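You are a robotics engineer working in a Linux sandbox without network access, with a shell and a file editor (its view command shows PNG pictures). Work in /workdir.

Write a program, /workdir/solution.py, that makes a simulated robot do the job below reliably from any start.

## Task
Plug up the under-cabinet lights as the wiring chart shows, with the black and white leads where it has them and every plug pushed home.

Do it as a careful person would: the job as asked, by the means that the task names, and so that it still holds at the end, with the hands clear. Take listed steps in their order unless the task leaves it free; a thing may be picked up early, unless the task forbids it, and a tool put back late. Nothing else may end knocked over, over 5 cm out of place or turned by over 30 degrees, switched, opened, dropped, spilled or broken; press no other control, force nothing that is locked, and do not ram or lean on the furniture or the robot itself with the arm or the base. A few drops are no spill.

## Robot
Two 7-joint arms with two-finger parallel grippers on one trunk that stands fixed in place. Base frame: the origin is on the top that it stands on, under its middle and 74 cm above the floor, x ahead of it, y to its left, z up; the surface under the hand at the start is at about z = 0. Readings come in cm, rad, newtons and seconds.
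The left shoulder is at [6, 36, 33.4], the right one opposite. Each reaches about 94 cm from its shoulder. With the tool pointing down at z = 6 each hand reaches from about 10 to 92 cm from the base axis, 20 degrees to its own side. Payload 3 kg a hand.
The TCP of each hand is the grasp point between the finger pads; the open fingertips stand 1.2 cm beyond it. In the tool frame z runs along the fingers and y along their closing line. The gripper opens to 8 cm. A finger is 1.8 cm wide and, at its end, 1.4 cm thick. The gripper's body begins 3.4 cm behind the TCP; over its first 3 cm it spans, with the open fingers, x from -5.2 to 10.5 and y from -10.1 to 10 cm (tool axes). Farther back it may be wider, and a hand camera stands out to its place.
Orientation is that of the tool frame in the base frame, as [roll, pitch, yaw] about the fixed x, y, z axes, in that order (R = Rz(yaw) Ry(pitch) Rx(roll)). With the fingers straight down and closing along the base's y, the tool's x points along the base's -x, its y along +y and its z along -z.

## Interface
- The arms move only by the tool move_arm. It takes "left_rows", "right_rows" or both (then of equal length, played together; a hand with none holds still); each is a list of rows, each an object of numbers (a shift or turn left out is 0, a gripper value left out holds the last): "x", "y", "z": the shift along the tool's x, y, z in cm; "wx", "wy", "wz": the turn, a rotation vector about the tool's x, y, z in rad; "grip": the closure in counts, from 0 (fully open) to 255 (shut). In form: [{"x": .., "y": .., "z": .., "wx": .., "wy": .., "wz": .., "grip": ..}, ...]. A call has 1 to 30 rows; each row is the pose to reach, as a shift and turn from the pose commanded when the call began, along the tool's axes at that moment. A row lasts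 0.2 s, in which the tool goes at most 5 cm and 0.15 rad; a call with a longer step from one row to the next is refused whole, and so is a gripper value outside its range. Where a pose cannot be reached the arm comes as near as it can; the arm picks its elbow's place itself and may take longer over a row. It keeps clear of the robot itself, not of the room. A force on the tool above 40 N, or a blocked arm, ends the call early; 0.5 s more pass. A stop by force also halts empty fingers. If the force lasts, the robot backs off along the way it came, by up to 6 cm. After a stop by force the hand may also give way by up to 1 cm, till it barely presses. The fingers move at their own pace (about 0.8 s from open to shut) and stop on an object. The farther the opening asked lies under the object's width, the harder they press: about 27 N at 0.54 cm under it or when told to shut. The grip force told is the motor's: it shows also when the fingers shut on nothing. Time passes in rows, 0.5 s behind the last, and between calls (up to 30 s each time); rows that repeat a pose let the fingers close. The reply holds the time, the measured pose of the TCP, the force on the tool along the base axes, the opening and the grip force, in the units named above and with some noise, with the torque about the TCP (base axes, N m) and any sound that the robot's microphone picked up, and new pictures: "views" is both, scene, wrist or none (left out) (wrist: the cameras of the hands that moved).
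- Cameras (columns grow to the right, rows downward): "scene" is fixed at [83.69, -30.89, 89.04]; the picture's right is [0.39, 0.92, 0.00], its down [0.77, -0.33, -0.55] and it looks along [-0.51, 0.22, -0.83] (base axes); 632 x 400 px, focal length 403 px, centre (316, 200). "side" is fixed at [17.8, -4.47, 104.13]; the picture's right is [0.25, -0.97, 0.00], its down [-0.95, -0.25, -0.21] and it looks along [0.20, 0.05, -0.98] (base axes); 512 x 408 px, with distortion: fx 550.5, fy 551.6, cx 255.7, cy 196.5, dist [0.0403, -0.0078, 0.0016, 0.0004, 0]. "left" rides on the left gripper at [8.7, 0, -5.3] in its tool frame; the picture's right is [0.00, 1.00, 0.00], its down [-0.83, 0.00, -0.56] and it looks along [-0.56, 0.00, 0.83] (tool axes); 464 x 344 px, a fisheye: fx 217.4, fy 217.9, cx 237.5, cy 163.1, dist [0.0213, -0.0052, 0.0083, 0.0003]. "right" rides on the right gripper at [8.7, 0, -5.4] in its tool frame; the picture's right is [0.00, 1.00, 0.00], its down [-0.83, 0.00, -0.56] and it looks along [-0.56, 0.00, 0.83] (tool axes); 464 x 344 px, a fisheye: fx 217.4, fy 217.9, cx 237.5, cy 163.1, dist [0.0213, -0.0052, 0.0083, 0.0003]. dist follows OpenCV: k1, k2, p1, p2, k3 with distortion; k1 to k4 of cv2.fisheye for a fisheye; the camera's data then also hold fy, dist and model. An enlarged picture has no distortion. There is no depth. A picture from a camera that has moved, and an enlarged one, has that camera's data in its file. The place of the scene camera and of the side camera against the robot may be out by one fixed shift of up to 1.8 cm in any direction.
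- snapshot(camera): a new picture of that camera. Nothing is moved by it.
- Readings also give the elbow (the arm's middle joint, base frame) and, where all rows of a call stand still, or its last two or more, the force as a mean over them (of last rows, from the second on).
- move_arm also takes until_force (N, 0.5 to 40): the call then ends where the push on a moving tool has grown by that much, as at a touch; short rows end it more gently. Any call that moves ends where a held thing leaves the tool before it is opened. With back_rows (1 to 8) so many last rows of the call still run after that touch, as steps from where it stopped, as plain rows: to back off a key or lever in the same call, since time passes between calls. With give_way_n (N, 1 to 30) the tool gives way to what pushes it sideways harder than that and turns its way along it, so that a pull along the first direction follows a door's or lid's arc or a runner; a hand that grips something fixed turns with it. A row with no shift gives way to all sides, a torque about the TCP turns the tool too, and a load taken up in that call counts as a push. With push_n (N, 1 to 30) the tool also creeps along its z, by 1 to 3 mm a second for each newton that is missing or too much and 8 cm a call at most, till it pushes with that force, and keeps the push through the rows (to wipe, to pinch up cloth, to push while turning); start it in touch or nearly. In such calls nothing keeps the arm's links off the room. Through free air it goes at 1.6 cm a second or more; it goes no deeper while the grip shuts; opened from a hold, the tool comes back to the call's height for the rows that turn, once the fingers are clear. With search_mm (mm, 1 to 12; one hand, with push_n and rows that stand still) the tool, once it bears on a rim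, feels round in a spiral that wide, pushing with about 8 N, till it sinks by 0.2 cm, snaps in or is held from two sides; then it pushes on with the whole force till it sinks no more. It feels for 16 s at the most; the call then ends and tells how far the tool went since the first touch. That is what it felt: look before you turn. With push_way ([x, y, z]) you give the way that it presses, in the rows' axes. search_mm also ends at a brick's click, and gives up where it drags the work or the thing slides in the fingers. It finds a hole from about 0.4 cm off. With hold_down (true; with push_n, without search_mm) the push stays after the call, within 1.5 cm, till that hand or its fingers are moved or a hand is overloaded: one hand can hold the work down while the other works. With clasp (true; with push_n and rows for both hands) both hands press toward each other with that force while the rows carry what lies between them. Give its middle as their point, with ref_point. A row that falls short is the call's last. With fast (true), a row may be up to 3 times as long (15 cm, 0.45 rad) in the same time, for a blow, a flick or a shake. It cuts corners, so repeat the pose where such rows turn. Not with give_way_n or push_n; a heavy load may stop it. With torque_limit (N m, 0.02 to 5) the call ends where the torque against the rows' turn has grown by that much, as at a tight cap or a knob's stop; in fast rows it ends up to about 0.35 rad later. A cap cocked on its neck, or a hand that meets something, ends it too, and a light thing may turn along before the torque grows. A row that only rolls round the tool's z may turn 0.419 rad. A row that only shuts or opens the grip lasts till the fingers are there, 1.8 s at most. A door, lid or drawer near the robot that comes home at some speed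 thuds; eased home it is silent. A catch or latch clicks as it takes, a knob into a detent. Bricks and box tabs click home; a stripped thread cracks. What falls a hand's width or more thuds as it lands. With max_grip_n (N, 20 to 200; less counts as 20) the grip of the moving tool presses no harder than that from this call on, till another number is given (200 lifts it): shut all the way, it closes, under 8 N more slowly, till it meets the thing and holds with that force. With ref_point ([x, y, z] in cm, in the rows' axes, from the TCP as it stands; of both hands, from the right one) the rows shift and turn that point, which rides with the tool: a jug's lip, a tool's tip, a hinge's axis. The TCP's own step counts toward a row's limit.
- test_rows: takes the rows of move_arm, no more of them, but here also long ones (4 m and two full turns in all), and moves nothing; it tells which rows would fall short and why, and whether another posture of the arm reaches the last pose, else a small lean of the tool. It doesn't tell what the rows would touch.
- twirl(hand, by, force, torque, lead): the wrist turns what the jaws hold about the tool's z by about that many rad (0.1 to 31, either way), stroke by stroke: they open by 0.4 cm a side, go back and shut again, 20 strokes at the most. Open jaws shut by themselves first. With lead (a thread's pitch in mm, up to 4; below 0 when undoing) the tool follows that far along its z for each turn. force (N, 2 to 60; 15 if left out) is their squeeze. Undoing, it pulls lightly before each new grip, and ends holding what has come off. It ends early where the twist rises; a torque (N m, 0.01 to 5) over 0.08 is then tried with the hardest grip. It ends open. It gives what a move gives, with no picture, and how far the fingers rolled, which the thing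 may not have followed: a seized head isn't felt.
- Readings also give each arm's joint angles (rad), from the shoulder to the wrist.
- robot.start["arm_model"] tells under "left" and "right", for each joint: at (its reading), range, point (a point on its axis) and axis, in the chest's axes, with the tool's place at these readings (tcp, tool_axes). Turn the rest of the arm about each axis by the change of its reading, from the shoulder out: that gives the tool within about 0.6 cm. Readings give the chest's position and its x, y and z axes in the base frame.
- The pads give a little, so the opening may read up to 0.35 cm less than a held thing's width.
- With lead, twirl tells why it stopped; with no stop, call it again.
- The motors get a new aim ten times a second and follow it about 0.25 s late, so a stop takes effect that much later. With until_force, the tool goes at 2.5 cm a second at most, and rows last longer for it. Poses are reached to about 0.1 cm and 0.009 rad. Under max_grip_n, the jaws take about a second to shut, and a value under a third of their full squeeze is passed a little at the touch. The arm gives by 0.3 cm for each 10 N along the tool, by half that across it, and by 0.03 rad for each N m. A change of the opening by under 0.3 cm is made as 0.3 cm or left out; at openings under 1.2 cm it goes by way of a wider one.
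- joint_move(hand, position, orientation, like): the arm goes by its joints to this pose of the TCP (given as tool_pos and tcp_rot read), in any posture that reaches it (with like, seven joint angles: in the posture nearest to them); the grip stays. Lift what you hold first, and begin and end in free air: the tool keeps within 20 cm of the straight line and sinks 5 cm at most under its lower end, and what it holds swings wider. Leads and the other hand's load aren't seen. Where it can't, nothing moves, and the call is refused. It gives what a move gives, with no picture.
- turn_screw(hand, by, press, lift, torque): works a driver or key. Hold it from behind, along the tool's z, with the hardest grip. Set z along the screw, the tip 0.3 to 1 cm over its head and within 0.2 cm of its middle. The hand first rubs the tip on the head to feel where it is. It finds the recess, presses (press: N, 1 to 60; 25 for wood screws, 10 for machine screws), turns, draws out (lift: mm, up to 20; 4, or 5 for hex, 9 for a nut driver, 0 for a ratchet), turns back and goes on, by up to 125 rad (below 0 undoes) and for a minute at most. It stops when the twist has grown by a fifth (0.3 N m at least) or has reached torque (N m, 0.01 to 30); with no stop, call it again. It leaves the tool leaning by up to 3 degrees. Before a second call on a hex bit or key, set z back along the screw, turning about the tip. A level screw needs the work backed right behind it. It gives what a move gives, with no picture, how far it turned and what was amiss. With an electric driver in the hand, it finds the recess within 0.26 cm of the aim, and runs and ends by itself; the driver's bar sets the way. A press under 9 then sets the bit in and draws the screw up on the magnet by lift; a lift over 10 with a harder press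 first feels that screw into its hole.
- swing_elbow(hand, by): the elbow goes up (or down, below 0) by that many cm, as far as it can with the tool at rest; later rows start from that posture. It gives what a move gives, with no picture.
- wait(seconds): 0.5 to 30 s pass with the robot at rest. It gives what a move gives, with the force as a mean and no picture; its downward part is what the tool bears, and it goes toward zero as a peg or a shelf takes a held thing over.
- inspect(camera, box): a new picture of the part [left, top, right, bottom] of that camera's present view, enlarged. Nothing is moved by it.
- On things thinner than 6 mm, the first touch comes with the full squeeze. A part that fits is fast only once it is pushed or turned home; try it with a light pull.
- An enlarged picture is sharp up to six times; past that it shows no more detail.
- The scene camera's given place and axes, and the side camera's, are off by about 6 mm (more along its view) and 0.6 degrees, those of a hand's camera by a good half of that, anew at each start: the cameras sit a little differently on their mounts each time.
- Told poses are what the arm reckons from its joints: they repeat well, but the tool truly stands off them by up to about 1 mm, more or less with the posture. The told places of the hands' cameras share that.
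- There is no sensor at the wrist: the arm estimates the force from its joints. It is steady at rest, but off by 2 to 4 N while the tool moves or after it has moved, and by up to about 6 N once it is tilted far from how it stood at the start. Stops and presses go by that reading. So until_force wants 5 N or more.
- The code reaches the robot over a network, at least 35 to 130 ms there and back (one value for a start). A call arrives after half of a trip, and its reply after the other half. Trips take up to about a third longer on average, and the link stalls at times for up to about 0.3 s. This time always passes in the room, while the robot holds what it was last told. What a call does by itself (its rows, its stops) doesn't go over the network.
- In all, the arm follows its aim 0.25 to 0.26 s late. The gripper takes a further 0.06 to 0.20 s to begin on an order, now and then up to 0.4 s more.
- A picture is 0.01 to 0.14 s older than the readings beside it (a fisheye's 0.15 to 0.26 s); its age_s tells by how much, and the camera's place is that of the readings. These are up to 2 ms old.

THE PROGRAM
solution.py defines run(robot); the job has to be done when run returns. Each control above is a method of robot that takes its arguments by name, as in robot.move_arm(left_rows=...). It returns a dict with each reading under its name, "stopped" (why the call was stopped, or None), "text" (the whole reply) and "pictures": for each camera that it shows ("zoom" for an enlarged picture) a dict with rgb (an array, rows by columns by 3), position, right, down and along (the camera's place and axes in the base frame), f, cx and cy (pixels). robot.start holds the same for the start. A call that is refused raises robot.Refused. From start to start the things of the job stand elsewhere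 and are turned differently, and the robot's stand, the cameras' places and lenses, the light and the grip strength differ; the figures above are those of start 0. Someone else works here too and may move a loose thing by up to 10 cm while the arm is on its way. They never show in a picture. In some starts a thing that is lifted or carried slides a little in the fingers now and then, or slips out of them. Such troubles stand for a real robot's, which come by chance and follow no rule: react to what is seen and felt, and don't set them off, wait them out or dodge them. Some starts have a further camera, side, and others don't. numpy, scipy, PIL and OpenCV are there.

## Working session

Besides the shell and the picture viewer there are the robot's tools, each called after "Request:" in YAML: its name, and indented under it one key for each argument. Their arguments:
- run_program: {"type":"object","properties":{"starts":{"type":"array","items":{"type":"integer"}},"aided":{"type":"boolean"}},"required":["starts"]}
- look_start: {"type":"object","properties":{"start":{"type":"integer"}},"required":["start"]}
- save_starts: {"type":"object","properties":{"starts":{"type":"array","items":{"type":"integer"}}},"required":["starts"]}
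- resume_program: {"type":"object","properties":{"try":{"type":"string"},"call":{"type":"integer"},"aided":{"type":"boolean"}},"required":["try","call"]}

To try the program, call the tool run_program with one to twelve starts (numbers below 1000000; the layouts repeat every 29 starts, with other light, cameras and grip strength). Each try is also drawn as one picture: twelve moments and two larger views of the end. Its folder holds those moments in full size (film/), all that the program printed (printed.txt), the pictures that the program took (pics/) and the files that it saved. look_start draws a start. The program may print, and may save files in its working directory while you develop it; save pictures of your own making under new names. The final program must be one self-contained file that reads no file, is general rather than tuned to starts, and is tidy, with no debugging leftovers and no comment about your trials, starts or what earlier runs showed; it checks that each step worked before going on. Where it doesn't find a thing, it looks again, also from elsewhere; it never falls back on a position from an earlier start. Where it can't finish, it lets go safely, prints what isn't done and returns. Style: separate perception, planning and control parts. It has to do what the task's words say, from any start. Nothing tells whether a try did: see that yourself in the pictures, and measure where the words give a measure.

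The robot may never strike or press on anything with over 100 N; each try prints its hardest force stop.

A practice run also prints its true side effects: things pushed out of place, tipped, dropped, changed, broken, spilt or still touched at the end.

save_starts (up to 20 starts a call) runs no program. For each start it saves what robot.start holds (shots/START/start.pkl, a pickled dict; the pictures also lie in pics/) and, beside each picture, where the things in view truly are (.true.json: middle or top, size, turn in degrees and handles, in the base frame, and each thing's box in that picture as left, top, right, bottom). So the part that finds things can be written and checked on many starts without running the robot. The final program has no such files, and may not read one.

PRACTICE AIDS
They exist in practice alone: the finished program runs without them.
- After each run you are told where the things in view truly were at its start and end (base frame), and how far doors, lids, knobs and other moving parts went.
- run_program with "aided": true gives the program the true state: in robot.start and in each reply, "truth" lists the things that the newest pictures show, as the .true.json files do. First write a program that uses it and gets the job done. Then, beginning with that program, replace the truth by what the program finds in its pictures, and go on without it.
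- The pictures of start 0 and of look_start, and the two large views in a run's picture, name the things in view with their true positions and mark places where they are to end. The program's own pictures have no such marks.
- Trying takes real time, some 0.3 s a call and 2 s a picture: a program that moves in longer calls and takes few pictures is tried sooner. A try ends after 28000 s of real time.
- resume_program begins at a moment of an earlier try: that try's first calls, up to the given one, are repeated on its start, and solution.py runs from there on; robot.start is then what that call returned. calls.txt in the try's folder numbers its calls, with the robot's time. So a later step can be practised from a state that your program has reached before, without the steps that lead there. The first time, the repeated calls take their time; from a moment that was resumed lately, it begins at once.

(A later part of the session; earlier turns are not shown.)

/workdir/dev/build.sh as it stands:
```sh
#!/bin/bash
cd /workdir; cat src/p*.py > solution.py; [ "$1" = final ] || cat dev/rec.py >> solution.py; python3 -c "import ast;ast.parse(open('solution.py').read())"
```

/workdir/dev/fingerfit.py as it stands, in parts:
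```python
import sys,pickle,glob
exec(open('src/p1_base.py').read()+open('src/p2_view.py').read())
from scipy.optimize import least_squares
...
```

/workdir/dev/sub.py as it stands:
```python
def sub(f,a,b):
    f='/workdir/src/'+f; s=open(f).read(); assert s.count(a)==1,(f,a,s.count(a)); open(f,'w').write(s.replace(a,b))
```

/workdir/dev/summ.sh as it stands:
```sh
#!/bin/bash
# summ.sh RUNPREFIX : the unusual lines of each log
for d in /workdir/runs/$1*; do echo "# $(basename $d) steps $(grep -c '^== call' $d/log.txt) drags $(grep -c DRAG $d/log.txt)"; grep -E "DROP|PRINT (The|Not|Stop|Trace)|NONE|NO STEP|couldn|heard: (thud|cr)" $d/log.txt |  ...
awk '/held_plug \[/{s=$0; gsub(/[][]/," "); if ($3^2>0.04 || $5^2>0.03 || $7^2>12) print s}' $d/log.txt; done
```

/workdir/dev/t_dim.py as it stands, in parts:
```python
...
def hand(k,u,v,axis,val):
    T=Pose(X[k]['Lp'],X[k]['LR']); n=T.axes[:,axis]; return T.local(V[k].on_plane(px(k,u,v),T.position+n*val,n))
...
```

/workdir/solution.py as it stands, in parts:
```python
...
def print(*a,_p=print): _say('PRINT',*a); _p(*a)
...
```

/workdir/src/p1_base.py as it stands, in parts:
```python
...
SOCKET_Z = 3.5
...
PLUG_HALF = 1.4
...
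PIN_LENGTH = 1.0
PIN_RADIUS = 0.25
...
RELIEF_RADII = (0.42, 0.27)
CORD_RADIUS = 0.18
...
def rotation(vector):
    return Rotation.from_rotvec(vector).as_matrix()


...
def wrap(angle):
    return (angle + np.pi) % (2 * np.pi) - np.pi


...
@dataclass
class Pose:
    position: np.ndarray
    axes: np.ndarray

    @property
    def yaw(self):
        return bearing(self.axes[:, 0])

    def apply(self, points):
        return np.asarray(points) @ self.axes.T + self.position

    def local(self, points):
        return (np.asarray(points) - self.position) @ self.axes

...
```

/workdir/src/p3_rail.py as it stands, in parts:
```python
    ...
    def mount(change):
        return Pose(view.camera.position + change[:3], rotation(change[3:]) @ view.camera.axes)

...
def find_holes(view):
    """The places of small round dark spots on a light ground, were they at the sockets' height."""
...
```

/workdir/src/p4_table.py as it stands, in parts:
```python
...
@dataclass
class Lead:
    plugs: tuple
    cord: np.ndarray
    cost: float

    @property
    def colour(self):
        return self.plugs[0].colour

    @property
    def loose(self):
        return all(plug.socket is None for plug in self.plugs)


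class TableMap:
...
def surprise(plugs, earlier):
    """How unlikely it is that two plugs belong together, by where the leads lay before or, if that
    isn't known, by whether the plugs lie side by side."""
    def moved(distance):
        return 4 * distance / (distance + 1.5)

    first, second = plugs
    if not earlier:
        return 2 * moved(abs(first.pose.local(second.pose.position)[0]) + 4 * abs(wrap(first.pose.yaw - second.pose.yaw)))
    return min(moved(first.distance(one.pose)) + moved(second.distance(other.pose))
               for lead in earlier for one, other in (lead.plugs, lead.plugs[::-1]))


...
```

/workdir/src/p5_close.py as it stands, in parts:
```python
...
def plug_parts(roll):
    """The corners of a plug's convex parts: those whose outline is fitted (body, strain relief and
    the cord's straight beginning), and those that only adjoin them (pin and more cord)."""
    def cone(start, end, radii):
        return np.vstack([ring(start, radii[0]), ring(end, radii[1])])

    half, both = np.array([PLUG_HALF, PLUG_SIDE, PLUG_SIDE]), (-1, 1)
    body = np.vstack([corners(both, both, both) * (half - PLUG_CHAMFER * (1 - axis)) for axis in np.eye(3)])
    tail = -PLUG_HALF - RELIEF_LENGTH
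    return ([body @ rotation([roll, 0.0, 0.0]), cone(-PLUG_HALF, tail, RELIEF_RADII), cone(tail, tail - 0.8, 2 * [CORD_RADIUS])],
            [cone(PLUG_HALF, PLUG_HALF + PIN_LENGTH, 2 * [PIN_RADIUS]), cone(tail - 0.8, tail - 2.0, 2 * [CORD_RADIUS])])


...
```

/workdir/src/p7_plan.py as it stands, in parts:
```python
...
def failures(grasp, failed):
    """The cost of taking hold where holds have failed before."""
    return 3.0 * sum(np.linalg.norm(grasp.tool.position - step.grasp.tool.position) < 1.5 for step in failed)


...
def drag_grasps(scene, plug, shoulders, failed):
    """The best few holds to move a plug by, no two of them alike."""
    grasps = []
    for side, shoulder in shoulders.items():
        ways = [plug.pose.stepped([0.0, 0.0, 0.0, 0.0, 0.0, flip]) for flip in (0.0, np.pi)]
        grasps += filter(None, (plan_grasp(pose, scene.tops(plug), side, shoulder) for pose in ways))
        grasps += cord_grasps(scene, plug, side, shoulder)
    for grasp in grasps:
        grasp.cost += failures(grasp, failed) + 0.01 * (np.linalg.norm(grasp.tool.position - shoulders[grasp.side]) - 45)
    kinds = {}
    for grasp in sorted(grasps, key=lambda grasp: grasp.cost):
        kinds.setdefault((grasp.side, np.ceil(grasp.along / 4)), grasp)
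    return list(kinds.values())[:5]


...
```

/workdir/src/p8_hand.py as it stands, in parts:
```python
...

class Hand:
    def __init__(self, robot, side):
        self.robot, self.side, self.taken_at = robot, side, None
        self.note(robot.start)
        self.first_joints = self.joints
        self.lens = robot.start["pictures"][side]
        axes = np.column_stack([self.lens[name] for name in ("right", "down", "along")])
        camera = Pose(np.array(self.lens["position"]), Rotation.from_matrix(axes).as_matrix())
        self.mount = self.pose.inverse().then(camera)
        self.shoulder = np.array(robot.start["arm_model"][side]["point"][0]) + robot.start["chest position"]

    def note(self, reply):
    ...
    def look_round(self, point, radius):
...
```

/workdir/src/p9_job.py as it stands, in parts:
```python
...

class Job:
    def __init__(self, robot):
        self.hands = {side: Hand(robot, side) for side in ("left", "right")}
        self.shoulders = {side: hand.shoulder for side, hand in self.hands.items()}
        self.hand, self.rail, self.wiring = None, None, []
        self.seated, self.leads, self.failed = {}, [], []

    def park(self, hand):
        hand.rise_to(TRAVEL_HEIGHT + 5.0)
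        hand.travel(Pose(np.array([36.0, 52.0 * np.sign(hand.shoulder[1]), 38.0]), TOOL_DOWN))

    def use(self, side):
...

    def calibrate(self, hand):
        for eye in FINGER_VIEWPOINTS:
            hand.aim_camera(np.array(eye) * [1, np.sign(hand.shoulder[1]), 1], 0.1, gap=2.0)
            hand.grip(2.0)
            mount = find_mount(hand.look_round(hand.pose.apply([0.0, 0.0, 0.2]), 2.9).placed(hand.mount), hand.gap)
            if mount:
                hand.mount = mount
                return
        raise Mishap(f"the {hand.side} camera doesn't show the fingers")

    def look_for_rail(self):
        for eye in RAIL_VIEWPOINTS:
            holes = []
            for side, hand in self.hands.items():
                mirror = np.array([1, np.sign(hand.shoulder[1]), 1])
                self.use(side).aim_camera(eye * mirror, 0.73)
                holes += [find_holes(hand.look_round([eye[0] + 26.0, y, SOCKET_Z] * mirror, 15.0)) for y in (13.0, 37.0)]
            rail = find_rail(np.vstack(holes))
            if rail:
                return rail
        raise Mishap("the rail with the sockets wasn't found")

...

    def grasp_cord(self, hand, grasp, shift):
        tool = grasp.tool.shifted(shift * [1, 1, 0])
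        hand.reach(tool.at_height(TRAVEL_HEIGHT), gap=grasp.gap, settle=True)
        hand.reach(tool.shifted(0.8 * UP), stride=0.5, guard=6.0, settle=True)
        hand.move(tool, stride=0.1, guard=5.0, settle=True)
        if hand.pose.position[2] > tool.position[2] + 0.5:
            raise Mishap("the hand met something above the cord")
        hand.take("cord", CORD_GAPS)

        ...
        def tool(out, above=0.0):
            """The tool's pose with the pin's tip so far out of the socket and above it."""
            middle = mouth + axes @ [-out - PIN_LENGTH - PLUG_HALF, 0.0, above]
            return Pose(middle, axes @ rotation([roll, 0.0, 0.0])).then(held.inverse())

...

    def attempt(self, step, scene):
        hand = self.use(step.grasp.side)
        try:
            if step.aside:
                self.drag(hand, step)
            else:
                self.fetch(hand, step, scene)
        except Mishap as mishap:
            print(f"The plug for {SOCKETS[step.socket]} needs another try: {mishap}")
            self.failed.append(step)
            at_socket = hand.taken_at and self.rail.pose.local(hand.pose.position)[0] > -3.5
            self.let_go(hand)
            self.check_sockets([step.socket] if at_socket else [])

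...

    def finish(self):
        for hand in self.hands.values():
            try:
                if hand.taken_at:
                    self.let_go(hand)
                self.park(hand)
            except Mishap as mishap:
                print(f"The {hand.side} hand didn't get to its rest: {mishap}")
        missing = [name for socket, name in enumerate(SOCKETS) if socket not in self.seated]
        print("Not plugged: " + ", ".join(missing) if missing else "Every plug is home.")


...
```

View /workdir/dev/t.png

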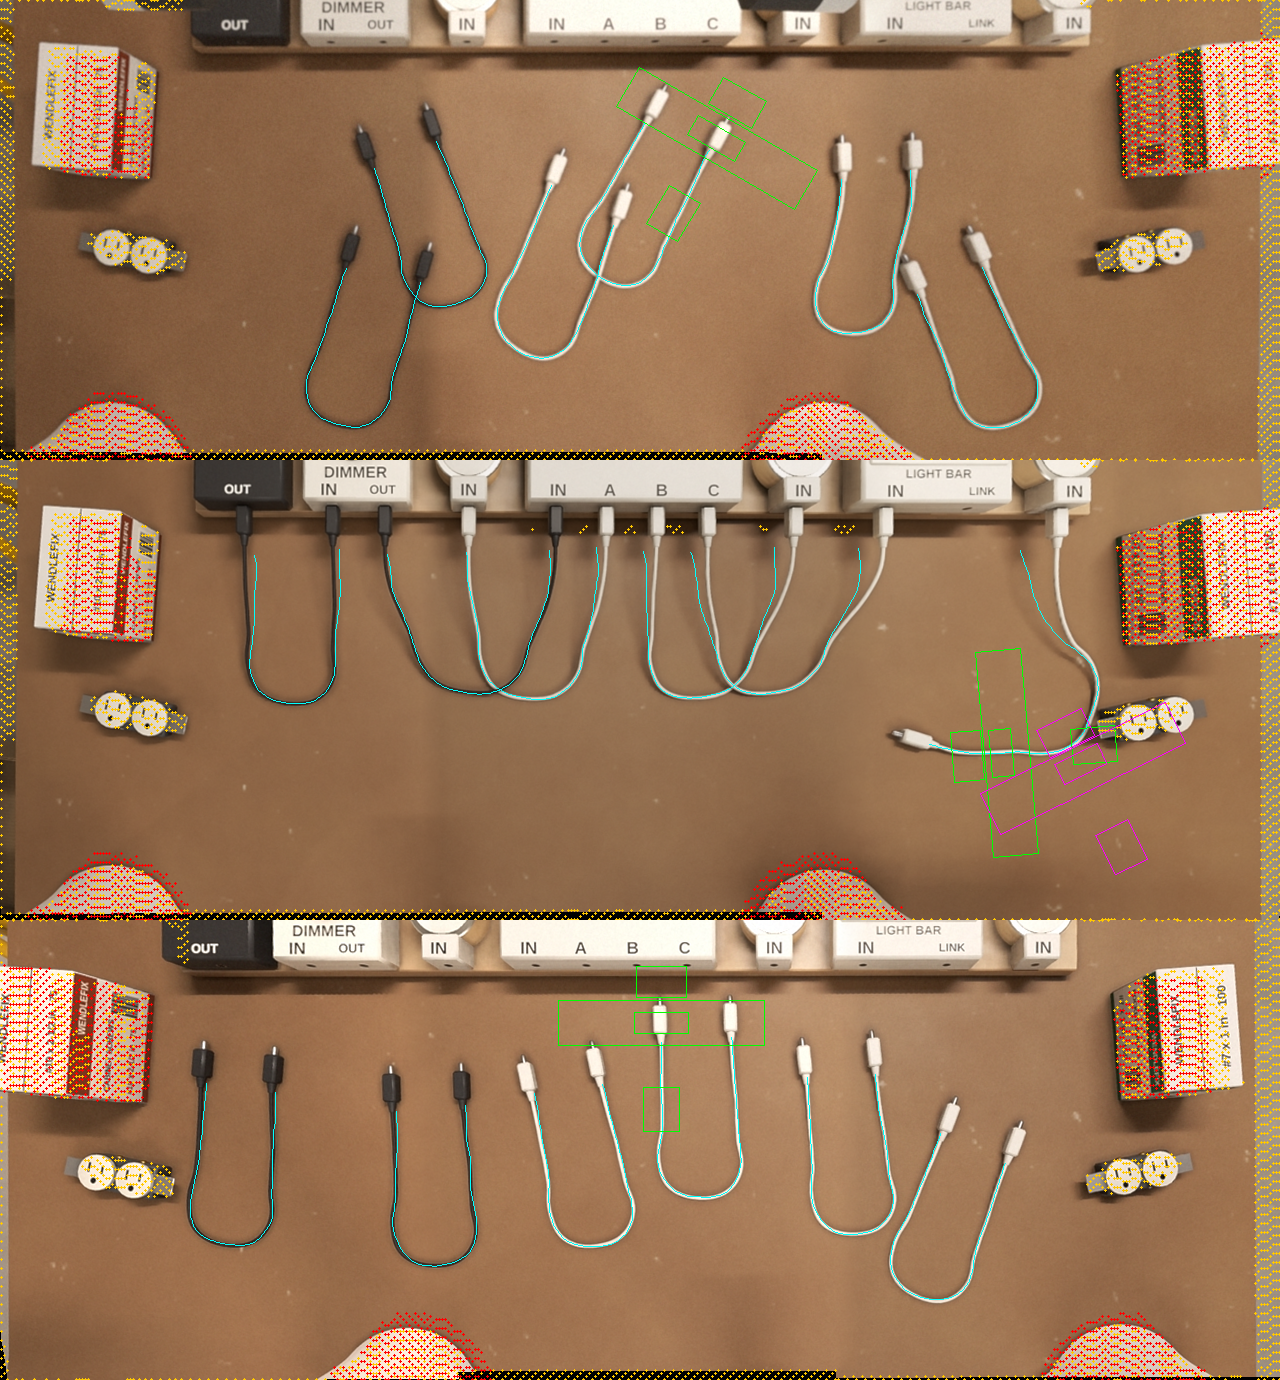

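```bash
cd /workdir; dev/build.sh final; awk 'length>120{print FILENAME": "FNR": "length}' src/p*.py; python3 - <<'E'
import ast,re,collections
s=open('/workdir/solution.py').read(); t=ast.parse(s)
names=[n.name for n in ast.walk(t) if isinstance(n,(ast.FunctionDef,ast.ClassDef))]+[x.id for n in t.body if isinstance(n,ast.Assign) for x in n.targets]
for n in set(names):
    if len(re.findall(r'\b'+n+r'\b',s))<2: print('unused',n)
print([n.name for n in ast.walk(t) if isinstance(n,(ast.FunctionDef,ast.ClassDef)) and not ast.get_docstring(n) and n.end_lineno-n.lineno>6])
E
wc solution.py; python3 -m pyflakes solution.py 2>&1 | head; dev/build.sh
```

```text
src/p4_table.py: 191: 122
src/p5_close.py: 23: 129
src/p5_close.py: 24: 121
src/p7_plan.py: 277: 121
src/p9_job.py: 51: 121
['Pose', 'Lead', 'Hand', 'Job', 'run', '__init__', '__init__', '__init__', 'prepare', 'calibrate', 'look_for_rail', 'look_for_chart', 'grasp_cord', 'attempt', 'finish']
 1557  9044 76659 solution.py
python3.13: No module named pyflakes
```

```bash
cd /workdir; python3 - <<'E'
exec(open('dev/sub.py').read())
sub('p4_table.py','''        return 2 * moved(abs(first.pose.local(second.pose.position)[0]) + 4 * abs(wrap(first.pose.yaw - second.pose.yaw)))
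''','''        ahead, askew = first.pose.local(second.pose.position)[0], wrap(first.pose.yaw - second.pose.yaw)
        return 2 * moved(abs(ahead) + 4 * abs(askew))
''')
sub('p5_close.py','''    return ([body @ rotation([roll, 0.0, 0.0]), cone(-PLUG_HALF, tail, RELIEF_RADII), cone(tail, tail - 0.8, 2 * [CORD_RADIUS])],
            [cone(PLUG_HALF, PLUG_HALF + PIN_LENGTH, 2 * [PIN_RADIUS]), cone(tail - 0.8, tail - 2.0, 2 * [CORD_RADIUS])])
''','''    pin, relief = cone(PLUG_HALF, PLUG_HALF + PIN_LENGTH, 2 * [PIN_RADIUS]), cone(-PLUG_HALF, tail, RELIEF_RADII)
    stub, cord = cone(tail, tail - 0.8, 2 * [CORD_RADIUS]), cone(tail - 0.8, tail - 2.0, 2 * [CORD_RADIUS])
    return [body @ rotation([roll, 0.0, 0.0]), relief, stub], [pin, cord]
''')
sub('p7_plan.py','''        grasp.cost += failures(grasp, failed) + 0.01 * (np.linalg.norm(grasp.tool.position - shoulders[grasp.side]) - 45)
''','''        stretch = np.linalg.norm(grasp.tool.position - shoulders[grasp.side]) - 45.0
        grasp.cost += failures(grasp, failed) + 0.01 * stretch
''')
sub('p9_job.py','''                holes += [find_holes(hand.look_round([eye[0] + 26.0, y, SOCKET_Z] * mirror, 15.0)) for y in (13.0, 37.0)]
''','''                holes += [find_holes(hand.look_round([eye[0] + 26.0, y, SOCKET_Z] * mirror, 15.0))
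                          for y in (13.0, 37.0)]
''')
sub('p1_base.py','''class Pose:
''','''class Pose:
    """A frame: its origin, and its axes as the columns of a matrix."""
''')
sub('p4_table.py','''class Lead:
''','''class Lead:
    """Two plugs and the cord from the first to the second. The lower its cost, the likelier it is."""
''')
sub('p8_hand.py','''class Hand:
''','''class Hand:
    """One arm with its gripper and camera. `taken_at` is its pose when it took what it holds."""

''')
sub('p9_job.py','''class Job:
''','''class Job:
    """`seated` has the plugs that are home, by socket; `failed` has the steps that went wrong."""

''')
sub('p9_job.py','''    def calibrate(self, hand):
''','''    def calibrate(self, hand):
        """Find out how a hand's camera sits on its mount."""
''')
sub('p9_job.py','''    def grasp_cord(self, hand, grasp, shift):
''','''    def grasp_cord(self, hand, grasp, shift):
        """Pinch a cord just above the table, shifted from the plan as its plug was found to be."""
''')
sub('p9_job.py','''    def attempt(self, step, scene):
''','''    def attempt(self, step, scene):
        """Do a step. If it goes wrong, put the plug back and remember not to try the same again."""
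''')
sub('p9_job.py','''    def finish(self):
''','''    def finish(self):
        """Take the hands clear and tell how far the job got."""
''')
E
dev/build.sh; sed -n 45,62p src/p1_base.py; python3 dev/v_pick.py 022_start86:149,155,157; grep -A4 "155 held" runs/022_start86/log.txt
```

```text
RELIEF_LENGTH = 1.0
RELIEF_RADII = (0.42, 0.27)
CORD_RADIUS = 0.18
CORD_LENGTH = 37.5
STUB_LENGTH = 8.0
WORST_LEAD = 45.0

# The gripper, in its tool frame.
FINGER_TIP = 1.2
FINGER_HALF_WIDTH = 0.9
FINGER_THICKNESS = 1.4
FULL_GAP = 8.0
PLUG_GAPS = (1.0, 1.65)
CORD_GAPS = (0.1, 0.55)

# The arm: where its wrist lies from the TCP, and how near to the shoulder and how far from it;
# how far inward the hand points in the middle of the last joint's range, and how far it may twist from there.
WRIST_BACK = 21.0
155 held_plug NONE
mouth [48.44 28.14  3.46] [-0.1   0.03 -0.04]
157 held_plug [-0.04 -0.   -0.05] [-0.1  1.4 -0.2]
mouth [48.42 28.08  3.46] [-0.12 -0.02 -0.04]
  call 160 left stopped: it sank and bears again, or is held from two sides; the commanded pose heard: snap [46.97, 28.01, 4.25] F [-2.5, -0.5, 1.8] gap 1.22 [0.71, -0.02, 0.04]
```

View /workdir/dev/t.png

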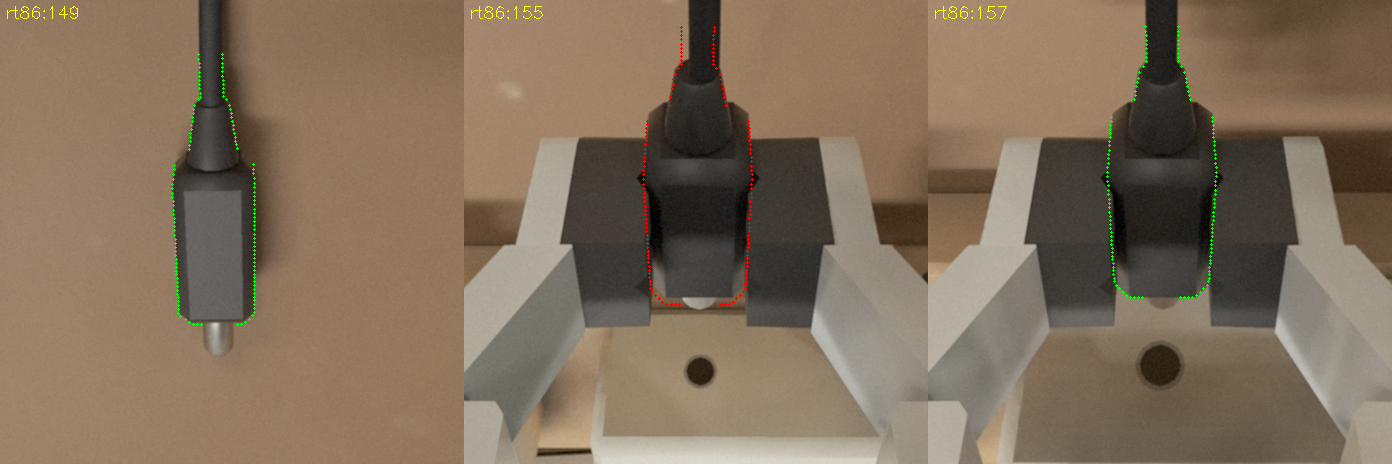

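Request:
run_program:
  starts: [116,117,118,119,120,121,122,123,124,125,126,127]

```text
start 116: the program ran to its end; ended at 623 s after 314 calls; force stops 0; side effects: none; picture: runs/023_start116/film.png
truly, at the start (base frame, cm): black lead middle [18.3, 21.7, 0.3]; black plug middle [28.4, 27.3, 0.7], turned -79.0 degrees; black plug middle [29.8, 20.4, 0.7], turned -79.0 degrees; black lead middle [24.9, 7.6, 0.3]; black plug middle [34.4, 14.3, 0.7], turned -73.0 degrees; black plug middle [36.5, 7.6, 0.7], turned -73.0 degrees; white lead middle [32.5, 6.9, 0.3]; white plug middle [43.9, 5.1, 0.7], turned -116.0 degrees; white plug middle [40.8, -1.1, 0.7], turned -116.0 degrees; white lead middle [29.8, -18.8, 0.3]; white plug middle [40.2, -13.6, 0.7], turned -81.0 degrees; white plug middle [41.2, -20.5, 0.7], turned -81.0 degrees; white lead middle [32.5, -30.7, 0.3]; white plug middle [43.4, -26.6, 0.7], turned -87.0 degrees; white plug middle [43.7, -33.6, 0.7], turned -87.0 degrees; white lead middle [29.4, -46.1, 0.3]
truly, at the end (base frame, cm): black lead middle [36.2, 27.0, 1.7]; black plug middle [47.1, 31.5, 3.5], turned -90.0 degrees; black plug middle [47.1, 23.0, 3.5], turned -90.0 degrees; black lead middle [36.6, 9.9, 1.7]; black plug middle [47.1, 18.0, 3.5], turned -90.0 degrees; black plug middle [47.1, 1.7, 3.5], turned -90.0 degrees; white lead middle [36.4, 3.4, 1.7]; white plug middle [47.1, 10.0, 3.5], turned -90.0 degrees; white plug middle [47.1, -3.1, 3.5], turned -90.0 degrees; white lead middle [36.4, -14.6, 1.7]; white plug middle [47.1, -7.9, 3.5], turned -90.0 degrees; white plug middle [47.1, -21.0, 3.5], turned -90.0 degrees; white lead middle [36.7, -21.0, 1.8]; white plug middle [47.1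, -12.7, 3.5], turned -90.0 degrees; white plug middle [47.1, -29.5, 3.5], turned -90.0 degrees; white lead middle [36.2, -42.1, 1.7]
Every plug is home.

start 117: the program ran to its end; ended at 648 s after 319 calls; force stops 0; side effects: none; picture: runs/023_start117/film.png
truly, at the start (base frame, cm): black lead middle [25.9, 27.6, 0.3]; black plug middle [36.9, 31.1, 0.7], turned -89.0 degrees; black plug middle [37.2, 24.3, 0.7], turned -94.0 degrees; black lead middle [31.9, 26.7, 0.4]; black plug middle [43.5, 29.9, 0.7], turned -90.0 degrees; black plug middle [42.3, 22.8, 0.7], turned -88.0 degrees; white lead middle [28.3, 4.7, 0.3]; white plug middle [37.1, 12.3, 0.7], turned -67.0 degrees; white plug middle [39.9, 5.9, 0.7], turned -67.0 degrees; white lead middle [31.4, -5.4, 0.3]; white plug middle [42.9, -4.1, 0.7], turned -101.0 degrees; white plug middle [41.6, -11.0, 0.7], turned -101.0 degrees; white lead middle [32.7, -19.5, 0.3]; white plug middle [43.7, -15.9, 0.7], turned -87.0 degrees; white plug middle [44.0, -22.9, 0.7], turned -91.0 degrees; white lead middle [31.4, -25.3, 0.3]
truly, at the end (base frame, cm): black lead middle [36.7, 34.7, 1.8]; black plug middle [47.1, 41.5, 3.5], turned -90.0 degrees; black plug middle [47.1, 33.0, 3.5], turned -89.0 degrees; black lead middle [37.1, 22.1, 2.0]; black plug middle [47.1, 28.0, 3.5], turned -90.0 degrees; black plug middle [47.1, 11.7, 3.5], turned -90.0 degrees; white lead middle [36.4, 13.3, 1.7]; white plug middle [47.1, 20.0, 3.5], turned -90.0 degrees; white plug middle [47.1, 6.9, 3.5], turned -90.0 degrees; white lead middle [36.4, -4.6, 1.6]; white plug middle [47.1, 2.1, 3.5], turned -90.0 degrees; white plug middle [47.1, -11.0, 3.5], turned -90.0 degrees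; white lead middle [37.6, -13.0, 1.7]; white plug middle [47.1, -2.7, 3.5], turned -90.0 degrees; white plug middle [47.1, -19.5, 3.5], turned -90.0 degrees; white lead middle [38.1, -27.5, 1.7]
Every plug is home.

start 118: the program ran to its end; ended at 716 s after 339 calls; force stops 0; side effects: none; picture: runs/023_start118/film.png
truly, at the start (base frame, cm): black lead middle [17.1, 18.2, 0.3]; black plug middle [27.8, 22.6, 0.7], turned -85.0 degrees; black plug middle [28.4, 15.7, 0.7], turned -85.0 degrees; black lead middle [33.0, 9.4, 0.3]; black plug middle [39.7, 18.7, 0.7], turned -56.0 degrees; black plug middle [44.1, 13.3, 0.7], turned -54.0 degrees; white lead middle [32.6, 4.8, 0.3]; white plug middle [43.8, 1.7, 0.7], turned -123.0 degrees; white plug middle [40.0, -4.2, 0.7], turned -123.0 degrees; white lead middle [31.9, -12.6, 0.3]; white plug middle [43.2, -10.1, 0.7], turned -95.0 degrees; white plug middle [42.6, -17.1, 0.7], turned -95.0 degrees; white lead middle [27.0, -31.1, 0.3]; white plug middle [36.8, -25.0, 0.7], turned -75.0 degrees; white plug middle [38.6, -31.7, 0.7], turned -75.0 degrees; white lead middle [24.6, -50.0, 0.3]
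truly, at the end (base frame, cm): black lead middle [36.2, 27.5, 1.7]; black plug middle [47.1, 31.5, 3.5], turned -90.0 degrees; black plug middle [47.1, 23.0, 3.5], turned -90.0 degrees; black lead middle [42.3, 5.7, 6.3]; black plug middle [47.1, 18.0, 3.5], turned -90.0 degrees; black plug middle [47.0, 1.7, 3.4], turned -12.0 degrees; white lead middle [36.5, 4.9, 1.7]; white plug middle [47.0, 10.1, 3.5], turned -93.0 degrees; white plug middle [47.1, -3.0, 3.5], turned -92.0 degrees; white lead middle [36.4, -14.6, 1.7]; white plug middle [47.1, -7.9, 3.5], turned -90.0 degrees; white plug middle [47.1, -21.0, 3.5], turned -90.0 degrees; white lead middle [36.7, -21.2, 1.8]; white plug middle [47.1, -12.7, 3.5], turned -90.0 degrees; white plug middle [47.1, -29.5, 3.5], turned -90.0 degrees; white lead middle [36.2, -42.1, 1.7]
Every plug is home.

start 119: the program ran to its end; ended at 717 s after 354 calls; force stops 0; side effects: none; picture: runs/023_start119/film.png
truly, at the start (base frame, cm): black lead middle [25.8, 45.7, 0.3]; black plug middle [37.5, 44.6, 0.7], turned -114.0 degrees; black plug middle [34.6, 38.2, 0.7], turned -114.0 degrees; black lead middle [31.4, 26.1, 0.3]; black plug middle [41.8, 31.1, 0.7], turned -82.0 degrees; black plug middle [42.8, 24.2, 0.7], turned -82.0 degrees; white lead middle [28.3, 10.1, 0.3]; white plug middle [39.6, 13.9, 0.7], turned -87.0 degrees; white plug middle [39.1, 6.9, 0.7], turned -90.0 degrees; white lead middle [24.3, 2.1, 0.4]; white plug middle [36.0, 2.6, 0.7], turned -101.0 degrees; white plug middle [34.0, -3.9, 0.7], turned -108.0 degrees; white lead middle [21.8, -15.9, 0.3]; white plug middle [31.9, -10.2, 0.7], turned -78.0 degrees; white plug middle [33.3, -17.1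, 0.7], turned -78.0 degrees; white lead middle [29.9, -32.1, 0.3]
truly, at the end (base frame, cm): black lead middle [36.2, 36.7, 1.8]; black plug middle [47.1, 41.5, 3.6], turned -90.0 degrees; black plug middle [47.1, 33.0, 3.5], turned -90.0 degrees; black lead middle [36.6, 19.7, 1.7]; black plug middle [47.1, 28.0, 3.5], turned -91.0 degrees; black plug middle [47.0, 11.7, 3.5], turned -89.0 degrees; white lead middle [36.4, 13.3, 1.7]; white plug middle [47.1, 20.0, 3.5], turned -90.0 degrees; white plug middle [47.1, 6.9, 3.5], turned -90.0 degrees; white lead middle [36.4, -4.3, 1.6]; white plug middle [47.1, 2.1, 3.5], turned -90.0 degrees; white plug middle [47.1, -11.0, 3.5], turned -90.0 degrees; white lead middle [36.8, -11.7, 1.8]; white plug middle [47.1, -2.7, 3.5], turned -90.0 degrees; white plug middle [47.1, -19.5, 3.5], turned -90.0 degrees; white lead middle [36.2, -31.6, 1.8]
The plug for SUPPLY OUT needs another try: the fingers don't hold the cord: they are 0.10 cm apart
Every plug is home.

start 120: the program ran to its end; ended at 667 s after 334 calls; force stops 0; side effects: none; picture: runs/023_start120/film.png
truly, at the start (base frame, cm): black lead middle [28.8, 43.9, 0.3]; black plug middle [40.4, 42.6, 0.7], turned -114.0 degrees; black plug middle [37.5, 36.2, 0.7], turned -114.0 degrees; black lead middle [25.6, 31.1, 0.3]; black plug middle [36.9, 28.4, 0.7], turned -121.0 degrees; black plug middle [33.3, 22.4, 0.7], turned -121.0 degrees; white lead middle [31.5, 13.4, 0.3]; white plug middle [42.6, 16.9, 0.7], turned -90.0 degrees; white plug middle [42.6, 9.9, 0.7], turned -90.0 degrees; white lead middle [31.7, -10.1, 0.4]; white plug middle [41.1, -3.1, 0.7], turned -70.0 degrees; white plug middle [43.1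, -9.7, 0.7], turned -75.0 degrees; white lead middle [31.8, -18.8, 0.3]; white plug middle [43.1, -16.1, 0.7], turned -94.0 degrees; white plug middle [42.5, -23.1, 0.7], turned -95.0 degrees; white lead middle [28.7, -36.1, 0.3]
truly, at the end (base frame, cm): black lead middle [36.2, 37.0, 1.7]; black plug middle [47.1, 41.5, 3.5], turned -90.0 degrees; black plug middle [47.1, 33.0, 3.5], turned -90.0 degrees; black lead middle [36.6, 19.9, 1.7]; black plug middle [47.1, 28.0, 3.5], turned -90.0 degrees; black plug middle [47.1, 11.7, 3.5], turned -89.0 degrees; white lead middle [36.4, 13.6, 1.7]; white plug middle [47.1, 20.0, 3.5], turned -90.0 degrees; white plug middle [47.1, 6.9, 3.5], turned -90.0 degrees; white lead middle [36.4, -4.8, 1.6]; white plug middle [47.1, 2.1, 3.5], turned -90.0 degrees; white plug middle [47.1, -11.0, 3.5], turned -90.0 degrees; white lead middle [36.7, -10.8, 1.7]; white plug middle [47.1, -2.7, 3.5], turned -90.0 degrees; white plug middle [47.1, -19.5, 3.5], turned -90.0 degrees; white lead middle [36.2, -31.7, 1.8]
Every plug is home.

start 121: the program ran to its end; ended at 636 s after 316 calls; force stops 0; side effects: none; picture: runs/023_start121/film.png
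truly, at the start (base frame, cm): black lead middle [25.0, 42.1, 0.3]; black plug middle [36.0, 38.3, 0.7], turned -127.0 degrees; black plug middle [31.8, 32.7, 0.7], turned -127.0 degrees; black lead middle [32.5, 11.0, 0.3]; black plug middle [42.6, 16.8, 0.7], turned -77.0 degrees; black plug middle [44.0, 10.0, 0.7], turned -80.0 degrees; white lead middle [24.1, 6.2, 0.4]; white plug middle [34.8, 11.5, 0.7], turned -79.0 degrees; white plug middle [35.2, 4.6, 0.7], turned -77.0 degrees; white lead middle [28.9, 1.2, 0.3]; white plug middle [39.9, -0.1, 0.7], turned -117.0 degrees; white plug middle [37.9, -7.0, 0.7], turned -121.0 degrees; white lead middle [23.9, -21.0, 0.3]; white plug middle [31.6, -12.2, 0.7], turned -59.0 degrees; white plug middle [35.2, -18.2, 0.7], turned -59.0 degrees; white lead middle [32.7, -34.2, 0.3]
truly, at the end (base frame, cm): black lead middle [36.2, 37.5, 1.7]; black plug middle [47.1, 41.5, 3.5], turned -90.0 degrees; black plug middle [47.1, 33.0, 3.5], turned -90.0 degrees; black lead middle [36.6, 19.9, 1.6]; black plug middle [47.0, 28.0, 3.4], turned -90.0 degrees; black plug middle [47.1, 11.7, 3.5], turned -90.0 degrees; white lead middle [36.4, 13.6, 1.7]; white plug middle [47.1, 20.0, 3.5], turned -90.0 degrees; white plug middle [47.1, 6.9, 3.5], turned -90.0 degrees; white lead middle [36.4, -4.6, 1.7]; white plug middle [47.1, 2.1, 3.5], turned -90.0 degrees; white plug middle [47.1, -11.0, 3.5], turned -90.0 degrees; white lead middle [36.7, -11.2, 1.8]; white plug middle [47.1, -2.7, 3.5], turned -90.0 degrees; white plug middle [47.1, -19.5, 3.5], turned -90.0 degrees; white lead middle [36.2, -31.5, 1.7]
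Every plug is home.

start 122: the program ran to its end; ended at 707 s after 335 calls; force stops 0; side effects: none; picture: runs/023_start122/film.png
truly, at the start (base frame, cm): black lead middle [28.5, 42.4, 0.3]; black plug middle [39.8, 44.8, 0.7], turned -96.0 degrees; black plug middle [39.1, 37.8, 0.7], turned -96.0 degrees; black lead middle [31.2, 28.1, 0.3]; black plug middle [41.9, 32.8, 0.7], turned -84.0 degrees; black plug middle [42.6, 25.8, 0.7], turned -84.0 degrees; white lead middle [25.4, 16.9, 0.3]; white plug middle [37.0, 15.7, 0.7], turned -114.0 degrees; white plug middle [34.2, 9.3, 0.7], turned -114.0 degrees; white lead middle [24.5, 2.0, 0.3]; white plug middle [35.7, 5.1, 0.7], turned -92.0 degrees; white plug middle [35.4, -1.9, 0.7], turned -92.0 degrees; white lead middle [32.0, -6.0, 0.3]; white plug middle [44.1, -5.3, 0.7], turned -114.0 degrees; white plug middle [41.2, -11.6, 0.7], turned -114.0 degrees; white lead middle [27.8, -30.3, 0.3]
truly, at the end (base frame, cm): black lead middle [36.2, 42.5, 1.7]; black plug middle [47.1, 46.5, 3.5], turned -90.0 degrees; black plug middle [47.1, 38.0, 3.5], turned -90.0 degrees; black lead middle [36.6, 25.0, 1.6]; black plug middle [47.1, 33.0, 3.5], turned -90.0 degrees; black plug middle [47.0, 16.7, 3.4], turned -90.0 degrees; white lead middle [36.4, 18.6, 1.7]; white plug middle [47.1, 25.0, 3.5], turned -89.0 degrees; white plug middle [47.1, 11.9, 3.5], turned -90.0 degrees; white lead middle [36.4, 0.7, 1.7]; white plug middle [47.1, 7.1, 3.5], turned -90.0 degrees; white plug middle [47.1, -6.0, 3.5], turned -90.0 degrees; white lead middle [36.7, -6.9, 1.8]; white plug middle [47.1, 2.3, 3.6], turned -90.0 degrees; white plug middle [47.1, -14.5, 3.5],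 turned -90.0 degrees; white lead middle [36.2, -26.5, 1.7]
Every plug is home.

start 123: the program ran to its end; ended at 688 s after 348 calls; force stops 0; side effects: none; picture: runs/023_start123/film.png
truly, at the start (base frame, cm): black lead middle [31.6, 44.6, 0.3]; black plug middle [42.4, 48.7, 0.7], turned -87.0 degrees; black plug middle [42.8, 41.7, 0.7], turned -87.0 degrees; black lead middle [30.1, 23.2, 0.3]; black plug middle [38.7, 31.1, 0.7], turned -65.0 degrees; black plug middle [41.6, 24.7, 0.7], turned -65.0 degrees; white lead middle [27.9, 12.3, 0.4]; white plug middle [38.2, 17.6, 0.7], turned -80.0 degrees; white plug middle [39.5, 10.7, 0.7], turned -80.0 degrees; white lead middle [26.4, 4.1, 0.3]; white plug middle [38.0, 4.8, 0.7], turned -104.0 degrees; white plug middle [36.3, -2.0, 0.7], turned -104.0 degrees; white lead middle [23.2, -12.9, 0.3]; white plug middle [34.1, -8.8, 0.7], turned -87.0 degrees; white plug middle [34.5, -15.7, 0.7], turned -87.0 degrees; white lead middle [27.2, -21.8, 0.3]
truly, at the end (base frame, cm): black lead middle [36.2, 42.0, 1.7]; black plug middle [47.1, 46.5, 3.5], turned -90.0 degrees; black plug middle [47.1, 38.0, 3.5], turned -90.0 degrees; black lead middle [36.6, 25.0, 1.7]; black plug middle [47.1, 33.0, 3.5], turned -90.0 degrees; black plug middle [47.1, 16.7, 3.5], turned -90.0 degrees; white lead middle [36.4, 18.0, 1.8]; white plug middle [47.0, 25.0, 3.6], turned -89.0 degrees; white plug middle [47.1, 11.9, 3.5], turned -90.0 degrees; white lead middle [36.4, 0.7, 1.7]; white plug middle [47.1, 7.1, 3.5], turned -90.0 degrees; white plug middle [47.1, -6.0, 3.5], turned -90.0 degrees; white lead middle [36.7, -6.2, 1.7]; white plug middle [47.1, 2.3, 3.5],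 turned -90.0 degrees; white plug middle [47.1, -14.5, 3.5], turned -90.0 degrees; white lead middle [36.2, -27.0, 1.7]
Every plug is home.

start 124: the program ran to its end; ended at 683 s after 336 calls; force stops 0; side effects: none; picture: runs/023_start124/film.png
truly, at the start (base frame, cm): black lead middle [29.1, 29.6, 0.5]; black plug middle [35.4, 39.2, 0.7], turned -56.0 degrees; black plug middle [39.9, 34.1, 0.7], turned -52.0 degrees; black lead middle [30.8, 25.0, 0.3]; black plug middle [42.4, 26.6, 0.7], turned -98.0 degrees; black plug middle [41.1, 19.7, 0.7], turned -100.0 degrees; white lead middle [27.8, 11.3, 0.3]; white plug middle [39.3, 12.8, 0.7], turned -100.0 degrees; white plug middle [38.1, 5.9, 0.7], turned -100.0 degrees; white lead middle [27.7, -0.6, 0.3]; white plug middle [39.3, -1.6, 0.7], turned -113.0 degrees; white plug middle [36.6, -8.1, 0.7], turned -113.0 degrees; white lead middle [31.1, -12.3, 0.3]; white plug middle [42.4, -15.0, 0.7], turned -121.0 degrees; white plug middle [38.8, -21.0, 0.7], turned -121.0 degrees; white lead middle [29.8, -31.5, 0.3]
truly, at the end (base frame, cm): black lead middle [36.2, 37.0, 1.7]; black plug middle [47.1, 41.5, 3.5], turned -90.0 degrees; black plug middle [47.1, 33.0, 3.5], turned -90.0 degrees; black lead middle [36.6, 19.9, 1.6]; black plug middle [47.1, 28.0, 3.5], turned -90.0 degrees; black plug middle [47.1, 11.7, 3.5], turned -90.0 degrees; white lead middle [36.4, 13.6, 1.7]; white plug middle [47.1, 20.0, 3.5], turned -90.0 degrees; white plug middle [47.1, 6.9, 3.5], turned -90.0 degrees; white lead middle [36.4, -4.3, 1.6]; white plug middle [47.1, 2.1, 3.5], turned -90.0 degrees; white plug middle [47.1, -11.0, 3.5], turned -90.0 degrees; white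 lead middle [36.7, -11.0, 1.7]; white plug middle [47.1, -2.7, 3.5], turned -89.0 degrees; white plug middle [47.1, -19.5, 3.5], turned -90.0 degrees; white lead middle [36.2, -31.5, 1.7]
Every plug is home.

start 125: the program ran to its end; ended at 711 s after 336 calls; force stops 0; side effects: none; picture: runs/023_start125/film.png
truly, at the start (base frame, cm): black lead middle [24.5, 43.2, 0.3]; black plug middle [34.8, 48.5, 0.7], turned -80.0 degrees; black plug middle [36.0, 41.6, 0.7], turned -80.0 degrees; black lead middle [31.7, 29.9, 0.3]; black plug middle [43.3, 29.6, 0.7], turned -109.0 degrees; black plug middle [41.0, 23.0, 0.7], turned -109.0 degrees; white lead middle [27.8, 10.8, 0.3]; white plug middle [37.9, 16.6, 0.7], turned -78.0 degrees; white plug middle [39.4, 9.7, 0.7], turned -78.0 degrees; white lead middle [31.1, -0.4, 0.3]; white plug middle [41.7, 4.4, 0.7], turned -83.0 degrees; white plug middle [42.5, -2.6, 0.7], turned -83.0 degrees; white lead middle [25.2, -11.5, 0.3]; white plug middle [36.8, -10.1, 0.7], turned -101.0 degrees; white plug middle [35.5, -17.0, 0.7], turned -101.0 degrees; white lead middle [28.5, -34.4, 0.3]
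truly, at the end (base frame, cm): black lead middle [36.2, 42.0, 1.7]; black plug middle [47.1, 46.5, 3.5], turned -90.0 degrees; black plug middle [47.1, 38.0, 3.5], turned -90.0 degrees; black lead middle [36.6, 25.0, 1.7]; black plug middle [47.1, 33.0, 3.5], turned -90.0 degrees; black plug middle [47.1, 16.7, 3.5], turned -90.0 degrees; white lead middle [36.3, 18.4, 1.7]; white plug middle [46.9, 24.9, 3.5], turned -89.0 degrees; white plug middle [47.1, 11.9, 3.5], turned -89.0 degrees; white lead middle [36.4, 0.4, 1.7]; white plug middle [47.1, 7.1, 3.5], turned -90.0 degrees; white plug middle [47.1, -6.0, 3.5], turned -90.0 degrees; white lead middle [36.7, -6.0, 1.8]; white plug middle [47.1, 2.3, 3.5], turned -90.0 degrees; white plug middle [47.1, -14.5, 3.5], turned -90.0 degrees; white lead middle [36.5, -24.6, 1.7]
Every plug is home.

start 126: the program ran to its end; ended at 628 s after 318 calls; force stops 0; side effects: none; picture: runs/023_start126/film.png
truly, at the start (base frame, cm): black lead middle [24.2, 37.6, 0.3]; black plug middle [35.2, 41.2, 0.7], turned -90.0 degrees; black plug middle [35.3, 34.2, 0.7], turned -90.0 degrees; black lead middle [28.3, 20.7, 0.3]; black plug middle [39.6, 23.5, 0.7], turned -94.0 degrees; black plug middle [39.1, 16.5, 0.7], turned -94.0 degrees; white lead middle [29.1, 6.8, 0.3]; white plug middle [39.5, 11.8, 0.7], turned -82.0 degrees; white plug middle [40.5, 4.9, 0.7], turned -82.0 degrees; white lead middle [28.6, -3.2, 0.3]; white plug middle [40.0, -1.0, 0.7], turned -97.0 degrees; white plug middle [39.2, -8.0, 0.7], turned -97.0 degrees; white lead middle [24.0, -14.2, 0.3]; white plug middle [35.6, -13.5, 0.7], turned -104.0 degrees; white plug middle [33.9, -20.3, 0.7],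 turned -104.0 degrees; white lead middle [26.4, -34.5, 0.3]
truly, at the end (base frame, cm): black lead middle [36.2, 37.0, 1.7]; black plug middle [47.1, 41.5, 3.5], turned -90.0 degrees; black plug middle [47.1, 33.0, 3.5], turned -90.0 degrees; black lead middle [36.6, 19.9, 1.6]; black plug middle [47.1, 28.0, 3.5], turned -90.0 degrees; black plug middle [47.1, 11.7, 3.5], turned -90.0 degrees; white lead middle [36.4, 13.4, 1.7]; white plug middle [47.0, 20.0, 3.5], turned -91.0 degrees; white plug middle [47.1, 6.9, 3.5], turned -90.0 degrees; white lead middle [36.4, -4.3, 1.7]; white plug middle [47.1, 2.1, 3.5], turned -90.0 degrees; white plug middle [47.1, -11.0, 3.5], turned -90.0 degrees; white lead middle [36.7, -11.0, 1.7]; white plug middle [47.1, -2.7, 3.5], turned -90.0 degrees; white plug middle [47.1, -19.5, 3.5], turned -90.0 degrees; white lead middle [36.2, -31.6, 1.7]
Every plug is home.

start 127: the program ran to its end; ended at 783 s after 372 calls; force stops 0; side effects: none; picture: runs/023_start127/film.png
truly, at the start (base frame, cm): black lead middle [27.3, 27.8, 0.3]; black plug middle [39.0, 27.7, 0.7], turned -108.0 degrees; black plug middle [36.8, 21.1, 0.7], turned -108.0 degrees; black lead middle [29.4, 1.6, 0.4]; black plug middle [39.8, 7.0, 0.7], turned -79.0 degrees; black plug middle [40.8, 0.1, 0.7], turned -82.0 degrees; white lead middle [26.0, -4.7, 0.3]; white plug middle [37.5, -6.6, 0.7], turned -115.0 degrees; white plug middle [34.4, -12.8, 0.7], turned -117.0 degrees; white lead middle [31.4, -16.3, 0.4]; white plug middle [41.5, -13.0, 0.7], turned -81.0 degrees; white plug middle [42.6, -19.9, 0.7], turned -81.0 degrees; white lead middle [24.7, -25.4, 0.3]; white plug middle [36.2, -26.6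, 0.7], turned -113.0 degrees; white plug middle [33.5, -33.1, 0.7], turned -113.0 degrees; white lead middle [33.3, -36.0, 0.3]
truly, at the end (base frame, cm): black lead middle [36.2, 27.6, 1.7]; black plug middle [47.1, 31.5, 3.5], turned -90.0 degrees; black plug middle [47.1, 23.0, 3.5], turned -90.0 degrees; black lead middle [36.6, 9.6, 1.7]; black plug middle [47.1, 18.0, 3.5], turned -90.0 degrees; black plug middle [47.1, 1.7, 3.5], turned -90.0 degrees; white lead middle [36.5, 2.5, 1.6]; white plug middle [47.1, 10.0, 3.5], turned -89.0 degrees; white plug middle [47.1, -3.1, 3.5], turned -89.0 degrees; white lead middle [36.7, -13.6, 1.6]; white plug middle [47.1, -7.9, 3.5], turned -90.0 degrees; white plug middle [47.1, -21.0, 3.5], turned -90.0 degrees; white lead middle [36.7, -21.0, 1.7]; white plug middle [47.1, -12.7, 3.5], turned -90.0 degrees; white plug middle [47.1, -29.5, 3.5], turned -90.0 degrees; white lead middle [39.0, -47.0, 1.8]
The plug for SPLITTER B needs another try: the fingers don't hold the cord: they are 0.00 cm apart
The plug for SPLITTER B needs another try: the plug isn't where it lay
Every plug is home.
```

```bash
cd /workdir; cp solution.py dev/sol_023.py; dev/summ.sh 023
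```

```text
# 023_start116 steps 13 drags 1
# 023_start117 steps 13 drags 1
# 023_start118 steps 14 drags 2
socket NONE
socket NONE
158 held_plug [ 0.07 -0.   -0.29] [ 0.  -3.4 -0.2]
# 023_start119 steps 15 drags 3
PRINT The plug for SUPPLY OUT needs another try: the fingers don't hold the cord: they are 0.10 cm apart
276 held_plug [ 0.2   0.   -0.13] [-0.1  0.4  0.2]
# 023_start120 steps 14 drags 2
# 023_start121 steps 13 drags 1
socket NONE
# 023_start122 steps 14 drags 2
258 held_plug NONE
138 held_plug [ 0.2   0.01 -0.29] [-0.2 -1.4 -0.1]
# 023_start123 steps 15 drags 3
# 023_start124 steps 14 drags 2
# 023_start125 steps 14 drags 2
# 023_start126 steps 13 drags 1
# 023_start127 steps 17 drags 5
PRINT The plug for SPLITTER B needs another try: the fingers don't hold the cord: they are 0.00 cm apart
284 resting_plug NONE
PRINT The plug for SPLITTER B needs another try: the plug isn't where it lay
```

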